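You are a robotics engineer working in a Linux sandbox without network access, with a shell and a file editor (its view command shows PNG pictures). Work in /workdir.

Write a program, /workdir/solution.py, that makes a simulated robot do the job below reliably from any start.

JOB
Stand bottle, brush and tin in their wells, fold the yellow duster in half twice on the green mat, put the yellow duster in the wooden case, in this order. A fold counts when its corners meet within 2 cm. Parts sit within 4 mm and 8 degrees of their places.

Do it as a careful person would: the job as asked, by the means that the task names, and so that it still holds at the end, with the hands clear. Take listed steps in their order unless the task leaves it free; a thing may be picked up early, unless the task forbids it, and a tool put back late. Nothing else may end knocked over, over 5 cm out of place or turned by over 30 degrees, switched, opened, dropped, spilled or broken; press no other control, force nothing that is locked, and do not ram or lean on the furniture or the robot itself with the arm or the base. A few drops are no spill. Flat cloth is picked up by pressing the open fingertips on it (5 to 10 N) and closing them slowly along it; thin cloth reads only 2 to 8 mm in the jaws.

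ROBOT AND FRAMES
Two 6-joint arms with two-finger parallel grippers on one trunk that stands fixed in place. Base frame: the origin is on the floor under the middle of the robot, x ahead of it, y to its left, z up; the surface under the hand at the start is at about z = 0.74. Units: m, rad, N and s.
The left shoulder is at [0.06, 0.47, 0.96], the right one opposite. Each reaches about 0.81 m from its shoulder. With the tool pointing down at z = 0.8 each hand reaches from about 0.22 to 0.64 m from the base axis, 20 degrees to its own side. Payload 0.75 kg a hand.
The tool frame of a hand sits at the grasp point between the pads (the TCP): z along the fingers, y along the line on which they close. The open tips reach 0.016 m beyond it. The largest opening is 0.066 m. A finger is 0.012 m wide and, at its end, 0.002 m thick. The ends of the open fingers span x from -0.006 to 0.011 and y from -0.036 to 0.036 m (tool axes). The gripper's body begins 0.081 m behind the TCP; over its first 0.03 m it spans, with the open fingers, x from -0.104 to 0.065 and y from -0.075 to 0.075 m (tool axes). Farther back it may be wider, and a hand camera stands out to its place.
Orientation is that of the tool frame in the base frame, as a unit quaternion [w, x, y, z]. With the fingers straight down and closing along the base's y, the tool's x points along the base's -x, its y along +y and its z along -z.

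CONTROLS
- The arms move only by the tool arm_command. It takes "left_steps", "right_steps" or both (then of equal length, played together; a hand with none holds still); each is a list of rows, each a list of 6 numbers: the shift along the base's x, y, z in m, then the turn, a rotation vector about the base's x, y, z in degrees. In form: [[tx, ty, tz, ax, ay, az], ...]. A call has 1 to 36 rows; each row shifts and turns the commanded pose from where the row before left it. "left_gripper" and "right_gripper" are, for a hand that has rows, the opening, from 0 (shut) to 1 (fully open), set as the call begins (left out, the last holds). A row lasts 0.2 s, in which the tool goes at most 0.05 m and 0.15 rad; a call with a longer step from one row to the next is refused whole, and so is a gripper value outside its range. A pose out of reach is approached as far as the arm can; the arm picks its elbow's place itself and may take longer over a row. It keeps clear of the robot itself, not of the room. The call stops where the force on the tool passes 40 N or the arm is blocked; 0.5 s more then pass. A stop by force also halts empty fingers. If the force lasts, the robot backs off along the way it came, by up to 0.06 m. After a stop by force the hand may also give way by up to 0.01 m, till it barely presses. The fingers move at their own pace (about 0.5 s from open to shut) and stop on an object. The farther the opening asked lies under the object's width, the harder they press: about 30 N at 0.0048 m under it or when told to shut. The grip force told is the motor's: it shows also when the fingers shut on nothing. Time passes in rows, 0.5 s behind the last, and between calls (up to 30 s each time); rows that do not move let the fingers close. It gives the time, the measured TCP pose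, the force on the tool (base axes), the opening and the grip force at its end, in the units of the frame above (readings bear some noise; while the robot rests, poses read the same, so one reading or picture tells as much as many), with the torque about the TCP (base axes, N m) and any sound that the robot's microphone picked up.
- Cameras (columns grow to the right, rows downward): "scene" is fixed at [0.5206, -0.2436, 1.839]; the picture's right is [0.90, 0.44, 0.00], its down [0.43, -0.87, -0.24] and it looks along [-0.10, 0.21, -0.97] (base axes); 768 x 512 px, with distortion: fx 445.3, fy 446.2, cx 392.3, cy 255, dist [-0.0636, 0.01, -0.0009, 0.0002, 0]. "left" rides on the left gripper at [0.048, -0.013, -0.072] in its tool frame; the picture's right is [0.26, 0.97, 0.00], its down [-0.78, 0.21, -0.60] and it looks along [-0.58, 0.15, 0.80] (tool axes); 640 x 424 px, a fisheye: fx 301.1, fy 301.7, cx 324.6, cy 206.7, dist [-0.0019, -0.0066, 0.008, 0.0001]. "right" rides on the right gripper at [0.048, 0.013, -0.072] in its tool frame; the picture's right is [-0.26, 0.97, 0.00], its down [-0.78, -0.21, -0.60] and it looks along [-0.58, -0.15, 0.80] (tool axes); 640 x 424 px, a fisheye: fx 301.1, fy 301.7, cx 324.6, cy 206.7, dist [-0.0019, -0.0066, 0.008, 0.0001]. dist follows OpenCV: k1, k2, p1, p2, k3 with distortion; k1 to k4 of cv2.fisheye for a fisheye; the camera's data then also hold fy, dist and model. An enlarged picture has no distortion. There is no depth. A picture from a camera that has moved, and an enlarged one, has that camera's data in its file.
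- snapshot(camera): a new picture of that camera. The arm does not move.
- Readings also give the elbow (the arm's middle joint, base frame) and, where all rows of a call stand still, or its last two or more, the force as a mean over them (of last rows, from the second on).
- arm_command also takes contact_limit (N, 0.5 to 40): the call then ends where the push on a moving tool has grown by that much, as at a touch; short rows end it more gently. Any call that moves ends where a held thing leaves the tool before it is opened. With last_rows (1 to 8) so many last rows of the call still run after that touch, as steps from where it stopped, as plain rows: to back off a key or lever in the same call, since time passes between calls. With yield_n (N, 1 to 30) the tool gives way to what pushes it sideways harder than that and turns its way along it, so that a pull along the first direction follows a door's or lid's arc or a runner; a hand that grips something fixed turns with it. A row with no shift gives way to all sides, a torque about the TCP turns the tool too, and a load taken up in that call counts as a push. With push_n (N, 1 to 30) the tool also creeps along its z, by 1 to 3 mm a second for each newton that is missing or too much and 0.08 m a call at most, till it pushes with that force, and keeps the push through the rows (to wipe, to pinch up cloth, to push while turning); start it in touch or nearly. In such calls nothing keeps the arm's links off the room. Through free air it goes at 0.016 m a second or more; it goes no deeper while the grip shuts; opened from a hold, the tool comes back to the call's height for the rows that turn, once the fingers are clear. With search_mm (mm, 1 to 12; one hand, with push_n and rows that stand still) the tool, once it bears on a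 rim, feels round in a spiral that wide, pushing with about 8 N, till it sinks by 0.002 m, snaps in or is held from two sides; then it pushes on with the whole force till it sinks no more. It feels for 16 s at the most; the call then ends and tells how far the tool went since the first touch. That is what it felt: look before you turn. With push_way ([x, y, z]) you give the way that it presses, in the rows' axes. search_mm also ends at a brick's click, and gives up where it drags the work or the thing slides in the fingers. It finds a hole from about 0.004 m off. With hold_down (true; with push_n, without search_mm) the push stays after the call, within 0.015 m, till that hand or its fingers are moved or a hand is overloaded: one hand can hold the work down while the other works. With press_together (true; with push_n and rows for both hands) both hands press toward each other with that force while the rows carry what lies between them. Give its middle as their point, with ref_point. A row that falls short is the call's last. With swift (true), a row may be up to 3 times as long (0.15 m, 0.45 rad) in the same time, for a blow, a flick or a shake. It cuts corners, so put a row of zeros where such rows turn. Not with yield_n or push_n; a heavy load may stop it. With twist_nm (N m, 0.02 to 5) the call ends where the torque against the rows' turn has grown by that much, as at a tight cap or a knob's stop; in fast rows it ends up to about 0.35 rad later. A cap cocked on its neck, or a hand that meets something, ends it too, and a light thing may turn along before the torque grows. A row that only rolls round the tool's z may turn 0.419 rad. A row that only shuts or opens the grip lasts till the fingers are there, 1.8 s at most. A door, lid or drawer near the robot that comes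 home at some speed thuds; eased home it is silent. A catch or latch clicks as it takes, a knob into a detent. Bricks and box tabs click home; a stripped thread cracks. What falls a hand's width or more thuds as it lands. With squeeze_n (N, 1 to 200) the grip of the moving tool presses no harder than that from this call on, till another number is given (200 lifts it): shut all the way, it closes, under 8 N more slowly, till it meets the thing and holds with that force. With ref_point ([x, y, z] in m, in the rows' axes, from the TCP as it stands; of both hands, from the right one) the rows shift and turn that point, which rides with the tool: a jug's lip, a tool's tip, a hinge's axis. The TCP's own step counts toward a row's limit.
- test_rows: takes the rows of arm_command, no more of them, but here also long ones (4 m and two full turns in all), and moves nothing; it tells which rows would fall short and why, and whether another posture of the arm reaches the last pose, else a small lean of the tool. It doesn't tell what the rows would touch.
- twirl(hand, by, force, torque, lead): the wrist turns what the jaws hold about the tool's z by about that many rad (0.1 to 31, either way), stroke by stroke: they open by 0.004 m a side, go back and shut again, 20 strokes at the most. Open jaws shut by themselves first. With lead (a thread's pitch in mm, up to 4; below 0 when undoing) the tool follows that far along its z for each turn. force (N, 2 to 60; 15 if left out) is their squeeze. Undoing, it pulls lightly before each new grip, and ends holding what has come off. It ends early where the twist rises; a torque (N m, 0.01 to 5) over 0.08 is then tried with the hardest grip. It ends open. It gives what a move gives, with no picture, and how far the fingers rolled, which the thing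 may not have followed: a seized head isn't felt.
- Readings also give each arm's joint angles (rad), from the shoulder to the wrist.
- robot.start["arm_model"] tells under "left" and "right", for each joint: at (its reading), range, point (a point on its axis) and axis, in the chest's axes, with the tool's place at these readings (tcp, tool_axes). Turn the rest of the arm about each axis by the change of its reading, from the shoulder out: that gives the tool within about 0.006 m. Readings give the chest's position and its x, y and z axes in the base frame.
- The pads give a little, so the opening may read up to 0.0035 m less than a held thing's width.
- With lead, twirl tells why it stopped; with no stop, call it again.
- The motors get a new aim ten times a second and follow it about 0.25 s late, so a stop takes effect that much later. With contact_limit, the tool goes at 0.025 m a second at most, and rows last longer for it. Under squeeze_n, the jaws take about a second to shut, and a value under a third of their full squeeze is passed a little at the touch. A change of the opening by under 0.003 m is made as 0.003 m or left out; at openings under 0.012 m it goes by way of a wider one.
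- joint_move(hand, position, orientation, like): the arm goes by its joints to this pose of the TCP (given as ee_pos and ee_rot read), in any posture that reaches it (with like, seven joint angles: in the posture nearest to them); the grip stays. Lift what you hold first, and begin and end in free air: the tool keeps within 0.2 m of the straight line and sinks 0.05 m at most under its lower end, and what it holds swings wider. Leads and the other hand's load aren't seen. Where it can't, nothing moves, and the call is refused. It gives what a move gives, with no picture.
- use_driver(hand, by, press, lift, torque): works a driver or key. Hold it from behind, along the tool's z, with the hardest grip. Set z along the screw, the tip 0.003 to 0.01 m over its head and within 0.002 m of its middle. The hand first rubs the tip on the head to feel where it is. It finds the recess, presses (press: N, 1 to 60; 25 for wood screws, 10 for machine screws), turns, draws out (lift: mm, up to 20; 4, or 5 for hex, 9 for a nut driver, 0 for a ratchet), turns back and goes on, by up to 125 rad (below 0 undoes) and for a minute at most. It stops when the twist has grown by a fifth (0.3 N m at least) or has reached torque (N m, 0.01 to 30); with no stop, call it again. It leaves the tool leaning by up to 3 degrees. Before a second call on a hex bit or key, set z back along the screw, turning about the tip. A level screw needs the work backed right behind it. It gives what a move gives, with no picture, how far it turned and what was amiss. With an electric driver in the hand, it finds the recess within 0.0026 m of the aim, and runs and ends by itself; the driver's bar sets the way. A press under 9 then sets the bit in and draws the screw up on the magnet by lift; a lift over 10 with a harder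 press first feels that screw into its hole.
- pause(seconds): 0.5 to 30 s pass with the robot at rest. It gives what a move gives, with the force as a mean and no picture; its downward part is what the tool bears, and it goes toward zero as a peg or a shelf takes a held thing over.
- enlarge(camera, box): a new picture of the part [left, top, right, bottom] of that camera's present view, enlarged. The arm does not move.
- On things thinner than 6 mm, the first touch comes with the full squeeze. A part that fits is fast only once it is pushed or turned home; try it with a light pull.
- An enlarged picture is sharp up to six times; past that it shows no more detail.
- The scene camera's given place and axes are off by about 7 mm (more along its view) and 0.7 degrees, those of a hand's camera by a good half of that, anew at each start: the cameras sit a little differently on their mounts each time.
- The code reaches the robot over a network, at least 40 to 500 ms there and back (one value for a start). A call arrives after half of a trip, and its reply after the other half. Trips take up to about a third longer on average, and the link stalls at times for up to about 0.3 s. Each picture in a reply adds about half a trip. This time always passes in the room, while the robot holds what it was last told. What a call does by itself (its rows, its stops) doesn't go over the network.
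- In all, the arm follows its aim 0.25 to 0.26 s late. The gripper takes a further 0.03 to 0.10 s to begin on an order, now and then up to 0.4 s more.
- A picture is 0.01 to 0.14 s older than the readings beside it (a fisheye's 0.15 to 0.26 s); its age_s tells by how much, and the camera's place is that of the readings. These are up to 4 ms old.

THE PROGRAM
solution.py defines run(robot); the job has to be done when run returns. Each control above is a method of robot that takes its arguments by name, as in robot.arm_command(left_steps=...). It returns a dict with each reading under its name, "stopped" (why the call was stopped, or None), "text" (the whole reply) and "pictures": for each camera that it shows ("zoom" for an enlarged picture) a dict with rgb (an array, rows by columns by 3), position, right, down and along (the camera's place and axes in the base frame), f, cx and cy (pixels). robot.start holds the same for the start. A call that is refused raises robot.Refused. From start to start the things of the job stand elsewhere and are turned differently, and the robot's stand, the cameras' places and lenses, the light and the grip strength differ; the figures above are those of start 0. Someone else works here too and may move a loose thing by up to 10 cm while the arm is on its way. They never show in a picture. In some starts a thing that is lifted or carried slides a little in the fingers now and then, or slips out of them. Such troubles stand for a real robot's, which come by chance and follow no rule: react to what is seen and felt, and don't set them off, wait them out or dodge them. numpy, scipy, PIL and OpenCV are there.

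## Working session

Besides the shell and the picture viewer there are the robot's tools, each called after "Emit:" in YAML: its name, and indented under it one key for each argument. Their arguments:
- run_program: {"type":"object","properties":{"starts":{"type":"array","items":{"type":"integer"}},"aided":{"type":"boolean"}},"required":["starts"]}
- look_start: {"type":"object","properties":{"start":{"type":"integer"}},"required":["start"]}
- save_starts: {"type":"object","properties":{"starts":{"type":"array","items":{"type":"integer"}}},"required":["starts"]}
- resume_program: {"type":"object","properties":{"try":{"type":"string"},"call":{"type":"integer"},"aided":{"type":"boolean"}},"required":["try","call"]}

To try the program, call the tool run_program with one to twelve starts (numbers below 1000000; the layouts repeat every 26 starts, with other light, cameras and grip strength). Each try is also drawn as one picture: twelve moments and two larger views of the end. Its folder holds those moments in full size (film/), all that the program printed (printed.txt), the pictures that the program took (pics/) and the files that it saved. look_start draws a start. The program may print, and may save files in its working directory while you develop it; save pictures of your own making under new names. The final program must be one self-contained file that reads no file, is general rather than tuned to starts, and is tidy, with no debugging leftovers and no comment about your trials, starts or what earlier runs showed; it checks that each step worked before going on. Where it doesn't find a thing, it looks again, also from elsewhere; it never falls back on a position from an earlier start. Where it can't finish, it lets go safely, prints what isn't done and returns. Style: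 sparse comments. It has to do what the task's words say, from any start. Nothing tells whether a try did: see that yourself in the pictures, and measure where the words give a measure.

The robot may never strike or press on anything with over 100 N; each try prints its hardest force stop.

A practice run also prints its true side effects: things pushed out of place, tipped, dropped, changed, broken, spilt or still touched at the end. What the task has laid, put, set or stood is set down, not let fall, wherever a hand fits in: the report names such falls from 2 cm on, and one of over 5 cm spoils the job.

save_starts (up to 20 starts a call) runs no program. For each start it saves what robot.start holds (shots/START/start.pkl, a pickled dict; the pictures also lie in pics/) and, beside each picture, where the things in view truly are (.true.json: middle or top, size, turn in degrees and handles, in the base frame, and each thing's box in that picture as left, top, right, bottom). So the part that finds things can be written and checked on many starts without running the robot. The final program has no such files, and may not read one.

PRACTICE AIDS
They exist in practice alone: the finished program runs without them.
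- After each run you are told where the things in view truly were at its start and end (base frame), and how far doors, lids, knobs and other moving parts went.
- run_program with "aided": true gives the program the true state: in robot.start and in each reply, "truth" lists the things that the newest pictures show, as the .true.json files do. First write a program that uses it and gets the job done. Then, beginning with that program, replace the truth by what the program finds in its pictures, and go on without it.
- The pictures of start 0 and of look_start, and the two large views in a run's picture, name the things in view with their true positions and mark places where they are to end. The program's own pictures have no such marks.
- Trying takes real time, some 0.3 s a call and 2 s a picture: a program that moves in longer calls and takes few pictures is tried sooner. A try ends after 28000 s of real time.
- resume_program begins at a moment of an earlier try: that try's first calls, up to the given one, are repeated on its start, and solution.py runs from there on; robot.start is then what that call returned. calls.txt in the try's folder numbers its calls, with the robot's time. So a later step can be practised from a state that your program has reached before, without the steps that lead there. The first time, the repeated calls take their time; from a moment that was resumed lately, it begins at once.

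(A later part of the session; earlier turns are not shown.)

```bash
cd /workdir; ls; wc -l src/*.py cl*.py dev.py; cat mk.sh; cat src/a_geom.py src/b_arm.py
```

```text
__pycache__
base.py
cache
cache.sh
cl.py
cl2.py
cl3.py
cl4.py
dev.py
e1.py
e10.py
e11.py
e12.py
e13.py
e14.py
e15.py
e16.py
e2.py
e3.py
e4.py
e5.py
e6.py
e7.py
e8.py
e9.py
kin.py
lg.py
lib0.py
mk.sh
mont.py
pics
runs
shots
solution.py
src
start0
t1.py
t10.py
t11.py
t12.py
t13.py
t14.py
t15.py
t16.py
t17.py
t18.py
t19.py
t2.py
t20.py
t21.py
t22.py
t23.py
t24.py
t25.py
t3.py
t4.py
t5.py
t6.py
t7.py
t8.py
t9.py
v
zm.sh
  174 src/a_geom.py
  172 src/b_arm.py
  215 src/c_fit.py
  155 src/d_survey.py
   60 cl.py
  143 cl2.py
   49 cl3.py
   53 cl4.py
   36 dev.py
 1057 total
#!/bin/bash
cd /workdir; cat src/[a-y]_*.py dev.py "$1" > solution.py; python3 -m py_compile solution.py
import cv2
import numpy as np
from scipy.optimize import least_squares
from scipy.spatial.transform import Rotation

TABLE = 0.74
UP = np.array([0.0, 0.0, 1.0])
SHOULDER = {"left": np.array([0.06, 0.47, 0.96]), "right": np.array([0.06, -0.47, 0.96])}
UPPER_ARM, ELBOW_KINK = np.hypot(0.3, 0.06), np.arctan2(0.06, 0.3)
FOREARM, HAND = 0.3, 0.1997


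class Trouble(Exception):
    """A step that could not be done."""


# ---------------------------------------------------------------- geometry

def unit(v):
    return v / (np.linalg.norm(v, axis=-1, keepdims=True) + 1e-12)


def norm(v):
    return np.linalg.norm(v, axis=-1)


def rot(v):
    return cv2.Rodrigues(np.asarray(v, float))[0]


def rotvec(R):
    return Rotation.from_matrix(R).as_rotvec()


def rot_y(a):
    c, s = np.cos(a), np.sin(a)
    return np.array([[c, 0, s], [0, 1, 0], [-s, 0, c]])


def rot_z(a):
    c, s = np.cos(a), np.sin(a)
    return np.array([[c, -s, 0], [s, c, 0], [0, 0, 1]])


def wrap(a, period=2 * np.pi):
    return (a + period / 2) % period - period / 2


def heading(v):
    return np.arctan2(v[1], v[0])


def flat(a):
    return np.array([np.cos(a), np.sin(a), 0.0])


def at_height(p, z):
    return np.array([p[0], p[1], z])


class Pose:
    def __init__(self, p=(0, 0, 0), R=np.eye(3)):
        self.p, self.R = np.array(p, float), np.array(R, float)

    def __matmul__(self, other):
        if isinstance(other, Pose):
            return Pose(self.p + self.R @ other.p, self.R @ other.R)
        return np.asarray(other, float) @ self.R.T + self.p

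    def __add__(self, shift):
        return Pose(self.p + shift, self.R)

    def __sub__(self, shift):
        return Pose(self.p - shift, self.R)

    def inv(self):
        return Pose(-self.R.T @ self.p, self.R.T)

    def nudged(self, x):
        return Pose(self.p + x[:3], rot(x[3:6]) @ self.R)

    def gap(self, other):
        return np.r_[other.p - self.p, rotvec(other.R @ self.R.T)]

    def toward(self, other, t):
        return self.nudged(self.gap(other) * t)

    @property
    def yaw(self):
        return heading(self.R[:, 0])

    @property
    def lean(self):
        return np.arccos(np.clip(self.R[2, 2], -1, 1))


def tool_axes(yaw, tilt=0.0):
    """Fingers closing level and across the heading yaw, leaning toward it by tilt."""
    return rot_z(yaw) @ rot_y(-tilt) @ np.diag([-1.0, 1.0, -1.0])


def forward(side, q):
    R = rot_z(q[0])
    p = SHOULDER[side] + R @ rot_y(q[1]) @ [0.06, 0, 0.3]
    R = R @ rot_y(q[1] + q[2])
    p = p + R[:, 2] * FOREARM
    R = R @ rot_z(q[3]) @ rot_y(q[4]) @ rot_z(q[5])
    return Pose(p + R[:, 2] * HAND, R)


def inverse(side, pose):
    """Joint angles for a pose; out of reach, those of the stretched arm."""
    w = pose.p - pose.R[:, 2] * HAND - SHOULDER[side]
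    waist, r = heading(w), np.hypot(w[0], w[1])
    bend = np.arccos(np.clip((w @ w - UPPER_ARM ** 2 - FOREARM ** 2) / (2 * UPPER_ARM * FOREARM), -1, 1))
    lift = np.arctan2(r, w[2]) - np.arctan2(FOREARM * np.sin(bend), UPPER_ARM + FOREARM * np.cos(bend))
    M = (rot_z(waist) @ rot_y(lift + bend)).T @ pose.R
    return np.array([waist, lift - ELBOW_KINK, bend + ELBOW_KINK, np.arctan2(M[1, 2], M[0, 2]),
                     np.arccos(np.clip(M[2, 2], -1, 1)), np.arctan2(M[2, 1], -M[2, 0])])


class Picture:
    def __init__(self, data):
        self.rgb = np.asarray(data["rgb"])
        u, _, v = np.linalg.svd(np.array([data["right"], data["down"], data["along"]], float).T)
        self.told = self.pose = Pose(data["position"], u @ v)
        self.focal = np.array([data["f"], data.get("fy", data["f"])], float)
        self.middle = np.array([data["cx"], data["cy"]], float)
        self.model = data.get("model")
        self.dist = np.array(data.get("dist", np.zeros(5)), float)
        self.size = np.array(self.rgb.shape[1::-1])

    def project(self, points, pose=None):
        pose = pose or self.pose
        c = (np.asarray(points, float) - pose.p) @ pose.R
        xy, z = c[..., :2], c[..., 2:]
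        if self.model == "fisheye":
            r = norm(xy)[..., None] + 1e-12
            t = np.arctan2(r, z)
            xy = xy / r * t * (1 + np.polyval(np.r_[self.dist[3::-1], 0], t * t))
        else:
            xy = xy / np.maximum(z, 1e-3)
            if self.dist.any():
                k1, k2, p1, p2, k3 = self.dist
                r2 = (xy ** 2).sum(-1, keepdims=True)
                skew = 2 * xy * (xy @ [p2, p1])[..., None] + r2 * [p2, p1]
                xy = xy * (1 + np.polyval([k3, k2, k1, 0], np.minimum(r2, 1.5))) + skew
        return xy * self.focal + self.middle

    def rays(self, pixels):
        pixels = np.asarray(pixels, float)
        q = ((pixels - self.middle) / self.focal).reshape(-1, 1, 2)
        if self.model == "fisheye":
            q = cv2.fisheye.undistortPoints(q, np.eye(3), self.dist[:4])
        elif self.dist.any():
            q = cv2.undistortPoints(q, np.eye(3), self.dist)
        d = np.c_[q.reshape(-1, 2), np.ones(len(q))] @ self.pose.R.T
        return unit(d).reshape(pixels.shape[:-1] + (3,))

    def on_plane(self, pixels, z):
        d = self.rays(pixels)
        return self.pose.p + d * (z - self.pose.p[2]) / np.minimum(d[..., 2:], -1e-3)

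    def holds(self, pixels, margin=0):
        inside = ((pixels >= margin) & (pixels <= self.size - 1 - margin)).all(-1)
        if self.model == "fisheye":
            inside &= norm(pixels - self.middle) < 315 - margin
        return inside

    def box(self, points, margin=0):
        uv = self.project(points)
        low = np.clip(uv.min(0) - margin, 0, self.size - 24)
        high = np.clip(uv.max(0) + margin, low + 24, self.size)
        return [int(v) for v in np.r_[low, high]]


# ---------------------------------------------------------------- arms

JOINT_PLAY = np.array([0.5, 0.5, 1.0, 2.0, 2.0, 3.0]) / 1e3
FULL_OPEN = 0.066


def friction_leads(q):
    """How far the command has to lead joints that turn back, and joints that turn ahead."""
    wrist = UPPER_ARM * np.sin(q[1] + ELBOW_KINK) + FOREARM * np.sin(q[1] + q[2])
    hand = HAND * (np.sin(q[1] + q[2]) * np.cos(q[4]) + np.cos(q[1] + q[2]) * np.sin(q[4]) * np.cos(q[3]))
    return np.array([[-2.0, -3 - 74 * wrist - 23 * hand, -14.0, -3.0, -3.5, -3.5],
                     [1.5, 9 - 26 * wrist - 25 * hand, -1.0, 3.0, 3.5, 3.0]]) / 1e3


def slack(q):
    """How far a posture is from the stretched arm, the straight wrist and the joints' ends (rad)."""
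    return min(q[2] - 0.5, 2.9 - q[2], q[4] - 0.3, 2.1 - q[4], 2.9 - abs(q[3]), 2.9 - abs(q[5]), 1.15 - q[1])


class Arm:
    """One arm. Poses and joint angles are the true ones: the readings corrected by the surveyed offsets."""

    def __init__(self, rig, side):
        self.rig, self.side = rig, side
        self.sign = 1 if side == "left" else -1
        self.offsets, self.mount_error = np.zeros(6), np.zeros(6)
        self.mount = self.read.inv() @ Picture(rig.state["pictures"][side]).told
        self.way, self.learned = np.zeros(6), np.zeros((2, 6))
        self.command, self.q = self.read, self.joints

    def reading(self, name):
        return self.rig.state[f"{self.side}_{name}"]

    @property
    def read(self):
        w, x, y, z = self.reading("ee_rot")
        return Pose(self.reading("ee_pos"), Rotation.from_quat([x, y, z, w]).as_matrix())

    @property
    def joints(self):
        return inverse(self.side, self.read) + self.offsets

    @property
    def pose(self):
        return forward(self.side, self.joints)

    @property
    def aim(self):
        return forward(self.side, self.q)

    @property
    def width(self):
        return self.reading("grip_width")

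    @property
    def camera(self):
        return self.mount.nudged(self.mount_error)

    def rebase(self, learn=True):
        """Take up the path from where the arm has got to; a free arm also shows its friction."""
        self.q = self.joints
        lead = inverse(self.side, self.command) + self.offsets - self.q
        back, ahead = friction_leads(self.q) + self.learned
        way = 2 * (lead - back) / np.maximum(ahead - back, 1e-3) - 1
        if learn:
            way = np.where(np.abs(self.way) == 1, self.way * 2, way)
            self.learned += [(way < -1) * (lead - back), (way > 1) * (lead - ahead)]
            overlap = np.maximum(np.diff(friction_leads(self.q) + self.learned, axis=0)[0] * -1 + 1e-3, 0)
            self.learned += [-overlap * (way > 1), overlap * (way < -1)]
        self.way = np.clip(way, -1, 1)

    def resync(self):
        self.command = self.read
        self.learned[:] = 0
        self.rebase(learn=False)

    def commands(self, path):
        out = []
        for q in path:
            self.way = np.clip(self.way + (q - self.q) / JOINT_PLAY, -1, 1)
            self.q = q
            back, ahead = friction_leads(q) + self.learned
            out.append(forward(self.side, q - self.offsets + back + (ahead - back) * (self.way + 1) / 2))
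        return out

    def line(self, poses, step=0.04):
        """Joint path along straight lines through the poses."""
        path, last = [], self.aim
        for pose in poses:
            gap = last.gap(pose)
            n = int(max(norm(gap[:3]) / step, norm(gap[3:]) / min(0.12, 6 * step))) + 1
            path += [inverse(self.side, last.nudged(gap * (i + 1) / n)) for i in range(n)]
            last = pose
        return path

    def swing(self, pose, step=0.04):
        """Joint path straight through joint space."""
        goal = inverse(self.side, pose)
        fine = [forward(self.side, q) for q in np.linspace(self.q, goal, 9)]
        gaps = np.array([a.gap(b) for a, b in zip(fine, fine[1:])])
        n = int(8 * max(norm(gaps[:, :3]).max() / step, norm(gaps[:, 3:]).max() / min(0.13, 4 * step))) + 1
        return list(np.linspace(self.q, goal, n + 1)[1:])

    def follow(self, poses, step=0.04, free=True, **options):
        if free:
            self.rebase()
        return self.rig.play({self: self.line(poses, step)}, **options)

    def settle(self, pose, within=0.001, tries=4):
        for _ in range(tries):
            gap = self.pose.gap(pose)
            if norm(gap[:3]) < within and norm(gap[3:]) < 0.012:
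                break
            self.follow([pose], 0.01)

    def grip(self, width, rows=1, **options):
        return self.rig.play({self: [self.q] * rows}, grips={self: width}, **options)

    def look(self, points=None):
        """A picture from this hand, enlarged on the points if there are any."""
        pic = Picture(self.rig.robot.snapshot(camera=self.side)["pictures"][self.side])
        pic.q = inverse(self.side, pic.told @ self.mount.inv())
        pic.tool = forward(self.side, pic.q + self.offsets)
        pic.pose = pic.tool @ self.camera
        return pic


class Rig:
    def __init__(self, robot):
        self.robot, self.state = robot, robot.start
        self.left, self.right = self.arms = Arm(self, "left"), Arm(self, "right")
        self.overview = Picture(robot.start["pictures"]["scene"])

    def play(self, paths, grips=None, rest=0, **options):
        """Run joint paths side by side; returns why they were stopped, or None."""
        n = max(len(path) for path in paths.values()) + rest
        poses = {arm: arm.commands(path + path[-1:] * (n - len(path))) for arm, path in paths.items()}
        rows = {arm: [] for arm in paths}
        for i in range(n):
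            gaps = {arm: arm.command.gap(poses[arm][i]) for arm in paths}
            parts = int(max(max(norm(g[:3]) / 0.049, norm(g[3:]) / 0.147) for g in gaps.values())) + 1
            for arm, g in gaps.items():
                rows[arm] += [[round(float(v) / parts, 7) for v in np.r_[g[:3], np.degrees(g[3:])]]] * parts
                arm.command = poses[arm][i]
        options.update({arm.side + "_gripper": float(np.clip(w / FULL_OPEN, 0, 1)) for arm, w in (grips or {}).items()})
        for i in range(0, len(next(iter(rows.values()))), 36):
            self.state = self.robot.arm_command(**{a.side + "_steps": r[i:i + 36] for a, r in rows.items()}, **options)
            if self.state["stopped"]:
                for arm in paths:
                    arm.resync()
                return self.state["stopped"]
        return None

    def travel(self, goals, step=0.04, **options):
        for arm in goals:
            arm.rebase()
        return self.play({arm: arm.swing(pose, step) for arm, pose in goals.items()}, **options)

    def park(self, *arms, **options):
        return self.travel({a: Pose([0.24, a.sign * 0.66, 1.0], tool_axes(a.sign * 0.3)) for a in arms or self.arms},
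                           **options)

    def look(self, points=None):
        """A picture from the scene camera, enlarged on the points if there are any."""
        if points is None:
            pic = Picture(self.robot.snapshot(camera="scene")["pictures"]["scene"])
        else:
            pic = Picture(self.robot.enlarge(camera="scene", box=self.overview.box(points, 3))["pictures"]["zoom"])
        pic.pose = self.overview.pose
        return pic
```

```bash
cd /workdir; cat cl2.py cl3.py cl4.py; cat dev.py
```

```text
TIP=np.array([0.005,0,0.016])
X,Y=np.eye(3)[:2]
class Sight:
    def __init__(self,pic,hidden=None,z=TABLE+.002,low=(.17,-.6),high=(.8,.4)):
        v=self.view=TopView(pic,low,high,z,.001)
        red,warm,light=sample(tones(cv2.GaussianBlur(pic.rgb,(0,0),1)),v.pixels).transpose(2,0,1)
        known=v.seen if hidden is None else v.seen&(sample(hidden,v.pixels)==0)
        mat=known&(red<-.08)&(warm>-0.05)
        red,warm,light=(t-np.median(t[mat]) for t in (red,warm,light))
        m=(known&(red>.06)&(red+warm+.6*light.clip(0)>.3)&(warm>1.2*red-.2)).astype(np.uint8)
        m=cv2.morphologyEx(m,cv2.MORPH_OPEN,np.ones((3,3)))
        n,lab,st,_=cv2.connectedComponentsWithStats(m)
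        score=np.bincount(lab.ravel(),warm.clip(.05,.5).ravel()); score[0]=0
        self.mask=(lab==score.argmax()).astype(np.uint8); self.known=known
        c=max(cv2.findContours(self.mask,cv2.RETR_EXTERNAL,cv2.CHAIN_APPROX_NONE)[0],key=len)[:,0]
        self.sure=cv2.erode(known.astype(np.uint8),np.ones((7,7)))[c[:,1],c[:,0]]>0
        self.outline=np.c_[v.low+c[:,::-1]*v.cell,np.full(len(c),TABLE)]
    def quad(self):
        c=self.outline; yaw=wrap(np.radians(cv2.minAreaRect(c[:,:2].astype(np.float32))[2]),np.pi/2)
        return np.array([c[(c@flat(yaw+np.radians(a))).argmax()] for a in (135,-135,-45,45)])
    def corner(self,p,out,reach=.035):
        d=self.outline-p; k=norm(d)<reach
        if k.sum()<10: return None
        i=np.where(k,d@out,-1).argmax()
        return self.outline[i]+out*.001 if self.sure[i] and norm(d[i])<reach-.003 else None
    def edge(self,p,out,reach=.04):
        d=self.outline-p; s=d@out; t=d@np.cross(UP,out); k=self.sure&(np.abs(t)<.008)&(np.abs(s)<reach)
        if k.sum()<5: print('edge unseen'); return p
        return p+out*np.median(s[k])
def hand_sight(arm):
    pic=arm.look(); return Sight(pic,finger_mask(pic,arm.width))
def tip_pose(p,yaw,tilt,roll=0):
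    R=rot(flat(yaw)*roll)@tool_axes(yaw,tilt); return Pose(p-R@TIP,R)
def reach_pose(arm,p,yaw=None,least=0.0,roll=0):
    if yaw is None: yaw=heading(p-SHOULDER[arm.side])
    ts=np.arange(-.3,0.8,0.03); P=[tip_pose(p,yaw,t,roll) for t in ts]; s=np.array([slack(inverse(arm.side,q)) for q in P])
    i=(np.abs(ts-least)+20*np.maximum(.12-s,0)).argmin()
    if s[i]<.05: print('out of reach',arm.side,p)
    return P[i]
def roll_for(yaw,out,deg): return -np.sign(np.cross(UP,flat(yaw))@out)*np.radians(deg)
def both(rig,paths,step=.03,**kw):
    n=len(next(iter(paths.values()))); out={a:[] for a in paths}; last={a:a.aim for a in paths}
    for i in range(n):
        gaps={a:last[a].gap(paths[a][i]) for a in paths}
        k=int(max(max(norm(g[:3])/step,norm(g[3:])/.1) for g in gaps.values()))+1
        for a in paths:
            out[a]+=[inverse(a.side,last[a].nudged(gaps[a]*(j+1)/k)) for j in range(k)]; last[a]=paths[a][i]
    s=rig.play(out,**kw)
    if s: print('STOP',s)
    return s
def near(rig,goals,ops):
    for a in goals: a.rebase()
    both(rig,{a:[P+UP*.035,P+UP*.014] for a,P in goals.items()},grips=ops)
    for a in goals: a.rebase()
    both(rig,{a:[P+UP*.012,P+UP*.005] for a,P in goals.items()},.004)
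def press(rig,arms,f=6,**kw): rig.play({a:[a.q]*6 for a in arms},push_n=f,push_way=[0,0,-1],**kw)
def shut(rig,arms,f=6): rig.play({a:[a.q]*8 for a in arms},grips={a:0 for a in arms},push_n=f,push_way=[0,0,-1],squeeze_n=30)
def pinch(rig,goals,ops,f=6):
    near(rig,goals,ops); press(rig,goals,f)
    for a,P in goals.items(): dump('push',a,P)
    shut(rig,goals,f)
    for a,P in goals.items(): dump('shut',a,P)
def report(rig,x,tag):
    t=thing(x,'yellow duster')
    if t:
        k=rig.true=np.array(t['own_corners']); d=norm(k[:,None]-k)*1e3
        if tag: print(tag,'w',[a.width for a in rig.arms],(k*1e3).round().astype(int).tolist(),'top',t['top_z'],'open',t.get('lies_open'),'AD %.0f BC %.0f max %.0f'%(d[0,3],d[1,2],d.max()))
def zs(rig,c,r,tag=''):
    x=rig.robot.enlarge(camera='scene',box=rig.overview.box(cube(c,r))); report(rig,x,tag)
    pic=Picture(x['pictures']['zoom']); pic.pose=rig.overview.pose; return pic
def truth(rig,arm,tag): report(rig,rig.robot.snapshot(camera=arm.side),tag)
def aside(rig,*arms):
    rig.travel({a:Pose([.3,a.sign*.5,.98],tool_axes(-a.sign*.3)) for a in arms or rig.arms})
def drag(rig,arm,k,goal_c,goal_yaw,f):
    A,B,C,D=k; c=k.mean(0); yaw=heading(unit(D-A+C-B)); way=unit(goal_c-c)
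    now=Pose(c,rot_z(yaw)); end=Pose(goal_c,rot_z(goal_yaw))
    d=now.inv().R@way; s=1/max(abs(d[0])/.095,abs(d[1])/.105); p=d*s
    h=yaw+wrap(heading(d),np.pi); h=h if abs(h)<np.pi/2 else h-np.pi*np.sign(h)
    h=np.clip(h,-.9,1.2)
    P=reach_pose(arm,now@p,h); Q=reach_pose(arm,end@p,h+goal_yaw-yaw)
    rig.travel({arm:P+UP*.05},grips={arm:.066}); near(rig,{arm:P},{arm:.066}); press(rig,[arm],f); dump('pushd',arm,P)
    lead=unit(Q.p-P.p)*.002*f
    arm.follow([Q+lead],.012,free=False,push_n=f,push_way=[0,0,-1]); dump('dragged',arm,Q)
    arm.follow([arm.pose+UP*.01,arm.pose+UP*.08],.02,free=False); aside(rig,arm)

class Hem:
    def __init__(self,rig,tilts):
        self.rig,self.tilts=rig,dict(zip(rig.arms,tilts))
    def pose(self,a,p,yaw):
        return reach_pose(a,p,yaw-a.sign*np.pi/4,self.tilts[a])
    def take(self,corners,yaw,depth,f=4,gauge=None):
        rig=self.rig; arms=rig.arms; op=2*depth+.02; self.depth=depth
        K=dict(zip(arms,corners)); dg={a:flat(yaw-a.sign*np.pi/4) for a in arms}
        rig.travel({a:self.pose(a,K[a]+dg[a]*depth,yaw)+UP*.045 for a in arms},grips={a:op for a in arms},rest=1)
        for a in arms:
            k=hand_sight(a).corner(K[a],-dg[a])
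            if k is not None: K[a]=k
        G={a:self.pose(a,K[a]+dg[a]*depth,yaw) for a in arms}
        near(rig,G,{}); press(rig,G,f)
        shut(rig,G,f)
        for a in arms:
            for n in range(2):
                if a.width<.001:
                    print('retry',a.side); a.follow([G[a]+UP*.03],.01,free=False,grips={a:op+.005}); k=hand_sight(a).corner(K[a],-dg[a])
                    if k is not None: K[a]=k
                    G[a]=self.pose(a,K[a]+dg[a]*(depth+.003),yaw); near(rig,{a:G[a]},{}); press(rig,[a],f+2); shut(rig,[a],f+2)
        L,R=arms; self.half=norm((G[L]@TIP-G[R]@TIP)[:2])/2-.001; mid=(G[L]@TIP+G[R]@TIP)/2
        self.go([(mid+UP*.025,yaw)],.008,False); return mid
    def at(self,m,yaw): return {a:self.pose(a,m+a.sign*self.half*flat(yaw+np.pi/2),yaw) for a in self.rig.arms}
    def go(self,pts,step=.03,free=True,**kw):
        P=[self.at(*p) for p in pts]
        if free: [a.rebase() for a in self.rig.arms]
        both(self.rig,{a:[p[a] for p in P] for a in self.rig.arms},step,**kw)
    def fold(self,mid,yaw0,o,yaw,length,pairs,gauge,V):
        rig=self.rig; L,R=rig.arms; u=flat(yaw); i=self.depth*.707; n=length-i
        self.go([(mid+flat(yaw0)*n*.3+UP*n*.6,yaw0),((mid+o)/2+flat(yaw0)*n*.25+UP*(n+.02),(yaw0+yaw)/2),(o-u*.03+UP*(n+.02),yaw)]); rig.robot.pause(seconds=1); 
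        self.go([(o-u*.015+UP*n,yaw),(o+u*n*.6+UP*n*.42,yaw)],.02); zs(rig,o+u*.06,[.2,.2,.05],'')
        def goal():
            a,b=pairs(rig.true+gauge); a,b=at_height(a,TABLE),at_height(b,TABLE); y=heading(np.cross(a-b,UP)); return (a+b)/2+flat(y)*i,y
        m,y=goal(); u=flat(y)
        self.go([(m+u*length*.4+UP*n*.42,y),(m+u*.035+UP*.045,y)],.015); truth(rig,L,''); R.look(); m,y=goal()
        self.go([(m+UP*.02,y),(m+UP*.007,y)],.008); truth(rig,L,'down'); R.look()
        self.release(m,y,V)
    def release(self,m,y,V):
        rig=self.rig; op=2*self.depth+.008
        rig.play({a:[a.q]*4 for a in rig.arms},grips={a:op for a in rig.arms})
        self.go([(m-flat(y)*.01+UP*.06,y)],.012); aside(rig)

def scoop(rig,a,p,h,op,f=4,roll=0,tilt=0.1):
    P=reach_pose(a,p,h,tilt,roll); near(rig,{a:P},{a:op}); press(rig,[a],f); shut(rig,[a],f); return P
def corner_scoop(rig,a,K,h,depth,f=4):
    op=min(2*depth+.022,.066); dg=flat(h)
    rig.travel({a:reach_pose(a,K+dg*depth,h,.1)+UP*.05},grips={a:op},rest=1)
    k=hand_sight(a).corner(K,-dg); K=K if k is None else k
    scoop(rig,a,K+dg*depth,h,op,f); return K+dg*depth
def edge_scoop(rig,a,E,inward,f=4,inset=.012):
    h=wrap(heading(inward)+np.pi/2,np.pi); op=.044
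    rig.travel({a:reach_pose(a,E+inward*inset,h,0)+UP*.05},grips={a:op},rest=1)
    E=hand_sight(a).edge(E,-inward); scoop(rig,a,E+inward*inset,h,op,f,roll_for(h,-inward,2),0); return E+inward*inset
def carry(rig,a,pts,step=.025,free=True,tilt=.1):
    if free: a.rebase()
    return both(rig,{a:[reach_pose(a,p[0],p[1],tilt,p[2] if len(p)>2 else 0) for p in pts]},step)
def slack(q): return min(q[2]-.45,2.95-q[2],q[4]-.28,2.15-q[4],2.9-abs(q[3]),2.9-abs(q[5]),1.25-q[1])
def leaning(arm,p,h,lean=(0,0,0)):
    out=flat(heading(SHOULDER[arm.side]-p)); best=None
    for t in sorted(np.arange(-.4,.85,.025),key=abs):
        R=rot(np.cross(UP,lean+out*t))@tool_axes(h); P=Pose(p-R@TIP,R); s=slack(inverse(arm.side,P))
        if s>.12: return P
        if best is None or s>best[0]: best=s,P
    print('out of reach',arm.side,p,round(best[0],2)); return best[1]
class Hold:
    def __init__(self,arm,corner,inward,turn,lean,depth):
        self.arm,self.corner,self.inward,self.turn,self.lean,self.depth=arm,corner,inward,turn,np.r_[lean,0],depth
    def pose(self,corner,yaw): return leaning(self.arm,corner+flat(yaw+self.inward)*self.depth,yaw+self.turn,rot_z(yaw)@self.lean)
    def scoop_pose(self,yaw,tilt):
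        if tilt>.3: return reach_pose(self.arm,self.corner+flat(yaw+self.inward)*self.depth,yaw+self.turn,tilt)
        return reach_pose(self.arm,self.corner+flat(yaw+self.inward)*self.depth,yaw+self.inward+np.pi*round((self.turn-self.inward)/np.pi),tilt)
def take(rig,holds,yaw,tilt,f=4):
    op={h.arm:min(2*h.depth+.022,.066) for h in holds}
    rig.travel({h.arm:h.scoop_pose(yaw,tilt)+UP*.045 for h in holds},grips=op,rest=1)
    for h in holds:
        k=hand_sight(h.arm).corner(h.corner,-flat(yaw+h.inward))
        if k is not None: h.corner=k
        else: print('unseen',h.arm.side)
    G={h.arm:h.scoop_pose(yaw,tilt) for h in holds}
    near(rig,G,{}); press(rig,G,f); shut(rig,G,f)
    for h in holds:
        a=h.arm
        if not .0008<a.width<.008:
            print('retry',a.side,a.width,a.reading('force')); a.follow([G[a]+UP*.045],.015,free=False,grips={a:op[a]},rest=2)
            k=hand_sight(a).corner(h.corner,-flat(yaw+h.inward),.05)
            if k is not None: h.corner=k
            near(rig,{a:h.scoop_pose(yaw,tilt)},{}); press(rig,[a],f); shut(rig,[a],f)
class Pair:
    def __init__(self,rig,holds,yaw,slackness=.004):
        self.rig,self.holds=rig,holds; self.mid=np.mean([h.corner for h in holds],0)
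        self.off=[(h.corner-self.mid)@rot_z(yaw) for h in holds]; self.off=[o-unit(o)*slackness for o in self.off]
    def go(self,pts,step=.03,free=True,**kw):
        if free: [h.arm.rebase() for h in self.holds]
        return both(self.rig,{h.arm:[h.pose(p+rot_z(y)@o,y) for p,y in pts] for h,o in zip(self.holds,self.off)},step,**kw)
    def drape(self,yaw0,o,yaw,n):
        m=self.mid; u=flat(yaw); u0=flat(yaw0)
        self.go([(m+UP*.025,yaw0)],.008,False); print('w',[h.arm.width for h in self.holds])
        self.go([(m+u0*n*.25+UP*n*.6,yaw0),((m+o)/2+u0*n*.15+UP*(n+.025),(yaw0+yaw)/2),(o-u*.04+UP*(n+.025),yaw)]); self.rig.robot.pause(seconds=1); truth(self.rig,self.rig.left,'hang')
        self.go([(o-u*.015+UP*(n-.005),yaw),(o+u*.05+UP*(n-.04),yaw),(o+u*.09+UP*(n-.05),yaw),(o+u*(n*.55)+UP*n*.46,yaw)],.02); print('w',[h.arm.width for h in self.holds])
def let_go(rig,h,k,yaw,V,low=.004):
    a=h.arm; a.rebase(); both(rig,{a:[h.pose(k+UP*.018,yaw),h.pose(k+UP*low,yaw)]},.006); op=2*h.depth+.006
    if V: press(rig,[a],2); rig.play({a:[a.q]*4},grips={a:op},push_n=2,push_way=[0,0,-1])
    else: a.grip(op,4)
    P=a.aim; both(rig,{a:[P-P.R[:,2]*.015+UP*.01,P-P.R[:,2]*.05+UP*.03]},.01)
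def errs(rig,tag,yaw,pairs):
    k=rig.true; print(tag,[((k[i]-k[j])@rot_z(yaw)*1e3).round().astype(int).tolist() for i,j in pairs])
def slide(rig,case,goal):
    L=rig.left; way=case.R.T@unit(goal-case.p); best=None
    for w in (way,-way):
        p=w/np.abs(w[:2]/(CASE_HALF-WALL/2)).max()
        side=0 if abs(p[0])>CASE_HALF[0]-WALL else 1
        p[1-side]=np.clip(p[1-side],*[(-.105,.045),(-.08,.08)][1-side])
        d=norm(case@p-SHOULDER['left'])
        if best is None or d<best[0]: best=d,p,side
    _,p,side=best; h=case.yaw+[-np.pi/2,0][side]; p=case@p+UP*.013
    P=reach_pose(L,p,h); rig.travel({L:P+UP*.1},grips={L:.035}); L.follow([P+UP*.03,P],.02); L.grip(0,4)
    L.follow([reach_pose(L,p+(goal-case.p)*t,h) for t in np.linspace(0,1,5)[1:]],.015,free=False); L.grip(.03,3); L.follow([L.aim+UP*.1],free=False)
def keyed(keys,t):
    k=np.array(keys,float); return np.array([np.interp(t,np.linspace(0,1,len(k)),c) for c in k.T])
def lean_pose(arm,p,key,dy=0): return leaning(arm,p,key[0]+dy,rot_z(dy)@np.r_[key[1:],0])
def open_up(rig,a,op):
    a.grip(op,4); P=a.aim; both(rig,{a:[P-P.R[:,2]*.015+UP*.01,P-P.R[:,2]*.05+UP*.03]},.01)
def fold1(rig,d=.022):
    L,R=rig.arms; q=np.pi/4
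    A,B,C,D=k=Sight(zs(rig,[.5,-.15,TABLE],[.3,.35,0],'')).quad(); gauge=(k-rig.true).mean(0)*[1,1,0]
    T=lambda i: at_height(rig.true[i].reshape(-1,3).mean(0)+gauge,TABLE)
    yaw=heading(D-A+C-B); H=[Hold(L,A,-q,-q,[-.1,.1],d),Hold(R,B,q,q,[-.1,-.1],d)]; take(rig,H,yaw,.15)
    P=Pair(rig,H,yaw); y=-q; o=np.array([.355,.063,TABLE]); P.drape(yaw,o,y,.253-d*.7); zs(rig,o+flat(y)*.06,[.2,.2,.05],'')
    m=T([2,3]); y=heading(np.cross(T(3)-T(2),UP)); u=flat(y)
    P.go([(m+u*.09+UP*.09,y),(m+u*.025+UP*.04,y)],.015); truth(rig,L,''); R.look()
    P.go([(T([2,3])+UP*.02,y)],.01)
    for h,i in zip(H,(3,2)): let_go(rig,h,T(i),y,0)
    aside(rig); s=Sight(zs(rig,o+flat(y)*.06,[.18,.18,0],'FOLD1'),low=(.17,-.6),high=(.8,.19)); errs(rig,'e1',y,[(0,3),(1,2)])
    c=s.outline; k=np.array([c[(c@flat(y+np.radians(a))).argmax()] for a in (135,-135,-45,45)])
    return k,T
def flip(rig,k,anti,d,zl,zr,sl,sr,side=-.025):
    L,R=rig.arms; q=np.pi/4; S1,S0,F0,F1=k; s=unit(S1-S0+F1-F0); v=np.cross(s,UP); dy=heading(v)+q
    KL=[(0,-.1,.47),(.7,-.05,.4),(1.4,0,.7)] if anti else [(0,-.25,.42),(0,-.05,.6),(.2,.1,.75)]
    KR=[(-1.57,0,-.47),(-1.57,.2,-.6),(-1.57,0,-.5)]
    h=Hold(L,S0,q,q,[0,0],d); take(rig,[h],heading(v),.25,6); pl=h.corner+unit(s+v)*h.depth
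    both(rig,{L:[lean_pose(L,pl+UP*.008,KL[0],dy)]},.008)
    g=unit(s-v); pr=F0+g*.017; P=tip_pose(pr,dy-2*q,-.42); rig.travel({R:P+UP*.05-g*.04},grips={R:.058}); R.follow([P+UP*.04],rest=1)
    k=hand_sight(R).corner(F0,-g,.045); pr=(F0 if k is None else k)+g*.016
    P=tip_pose(pr,dy-2*q,-.42); near(rig,{R:P},{}); press(rig,[R],5); shut(rig,[R],5)
    both(rig,{R:[lean_pose(R,pr+UP*.012,KR[0],dy)]},.008); print('w',L.width,R.width)
    el=S0+s*sl+v*side; er=S0+s*sr+v*(side+.1)
    def at(t,a,b,z):
        e=np.pi-np.arcsin(z/.115); return a+(b-a)*(1-np.cos(t*e))/(1-np.cos(e))+UP*max(.115*np.sin(t*e),.01)
    ts=np.linspace(0,1,9)[1:]; [a.rebase() for a in rig.arms]
    both(rig,{L:[lean_pose(L,at(t,pl,el,zl),keyed(KL,t),dy) for t in ts],R:[lean_pose(R,at(t,pr,er,zr),keyed(KR,t),dy) for t in ts]},.015)
    rig.play({a:[a.q]*4 for a in rig.arms},grips={L:.06,R:.05},squeeze_n=200)
    both(rig,{L:[L.aim+UP*.06],R:[R.aim+UP*.06-Y*.02]},.02); aside(rig); return s,v
def carry_in(rig,T,v,home,d,f):
    L=rig.left; q=np.pi/4; y0=heading(v); dg=flat(y0-q); K=max((T(i) for i in range(4)),key=lambda p:-p@dg); m=T([0,1,2,3]); K=m+dg*((K-m)@dg)
    P=reach_pose(L,K+dg*d,y0-q,.1); rig.travel({L:P+UP*.05},grips={L:.066},rest=1); L.look(); near(rig,{L:P},{}); press(rig,[L],f); shut(rig,[L],f)
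    h=Hold(L,K,-q,-q,[0,0],d); P=Pair(rig,[h],y0,0); g=flat(-q); o=home+[-.092,.06,.005]; n=.17
    P.go([(P.mid+UP*.03,y0)],.008,False); print('w',L.width); truth(rig,L,''); print('z',((rig.true[:,2]-TABLE)*1e3).round())
    P.go([(P.mid+dg*.04+UP*.12,y0),(P.mid+UP*(n+.05),y0),(o+g*(n+.02)+UP*(n+.05),0),(o+g*n+UP*n,0),(o+g*(n-.07)+UP*(n-.04),0),(o+g*.02+UP*.04,0)],.02)
    let_go(rig,h,o,0,0,.006); aside(rig,L); zs(rig,o+g*.08,[.13,.13,0],'CASE')
import os, builtins
def print(*a):
    if '/runs/' in os.getcwd():
        with open('log.txt','a') as f: builtins.print(*a,file=f)
    else: builtins.print(*a)
START=int(os.getcwd().split('start')[-1]) if '/runs/' in os.getcwd() else 0
np.set_printoptions(precision=3,suppress=True,linewidth=200)
import pickle, json
def dump(tag,arm,goal=None):
    r=arm.pose; s=''
    if goal is not None: g=goal.gap(r); s=f'err {np.round(g[:3]*1e3,1)} {np.round(np.degrees(g[3:]),1)}'
    print(tag,arm.side[0],'t',arm.rig.state['t'],r.p.round(4),s,'F',arm.reading('force'),'w',arm.width,arm.rig.state['stopped'] or '')
def thing(r,name,key='centre'):
    return next((t for t in r['truth'] if t['name']==name and key in t),None)
def cube(c,r):
    return np.array(c)+np.array([[a,b,d] for a in(-1,1) for b in(-1,1) for d in(-1,1)])*r
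def load(path):
    p=json.load(open(path+'.json')); p['rgb']=cv2.imread(path+'.png')[...,::-1].copy(); return Picture(p)
def save_state(rig,case,name='state.pkl',**more):
    o=rig.overview
    pickle.dump(dict(arms=[(a.offsets,a.mount_error,a.mount.p,a.mount.R) for a in rig.arms],case=(case.p,case.R),view=(o.pose.p,o.pose.R),start=rig.robot.start,**more),open(name,'wb'))
def restore(robot,path):
    d=pickle.load(open(path,'rb')); now=robot.start; robot.start=d['start']; rig=Rig(robot); robot.start=now
    rig.state=robot.pause(seconds=.5)
    for a,(o,m,p,R) in zip(rig.arms,d['arms']):
        a.offsets,a.mount_error,a.mount=o,m,Pose(p,R); a.resync()
    rig.overview.pose=Pose(*d['view'])
    return rig,Pose(*d['case']),d
def surveyed(robot):
    rig=Rig(robot); rig.park(); f=f'/workdir/cache/{START}.pkl'
    if os.path.exists(f):
        d=pickle.load(open(f,'rb'))
        for a,(o,m,p,R) in zip(rig.arms,d['arms']):
            a.q=a.q+o-a.offsets; a.offsets,a.mount_error=o,m
        rig.overview.pose=Pose(*d['view']); return rig,Pose(*d['case'])
    sv=Survey(rig,find_case(rig)); sv.run(); save_state(rig,sv.case); return rig,sv.case
```

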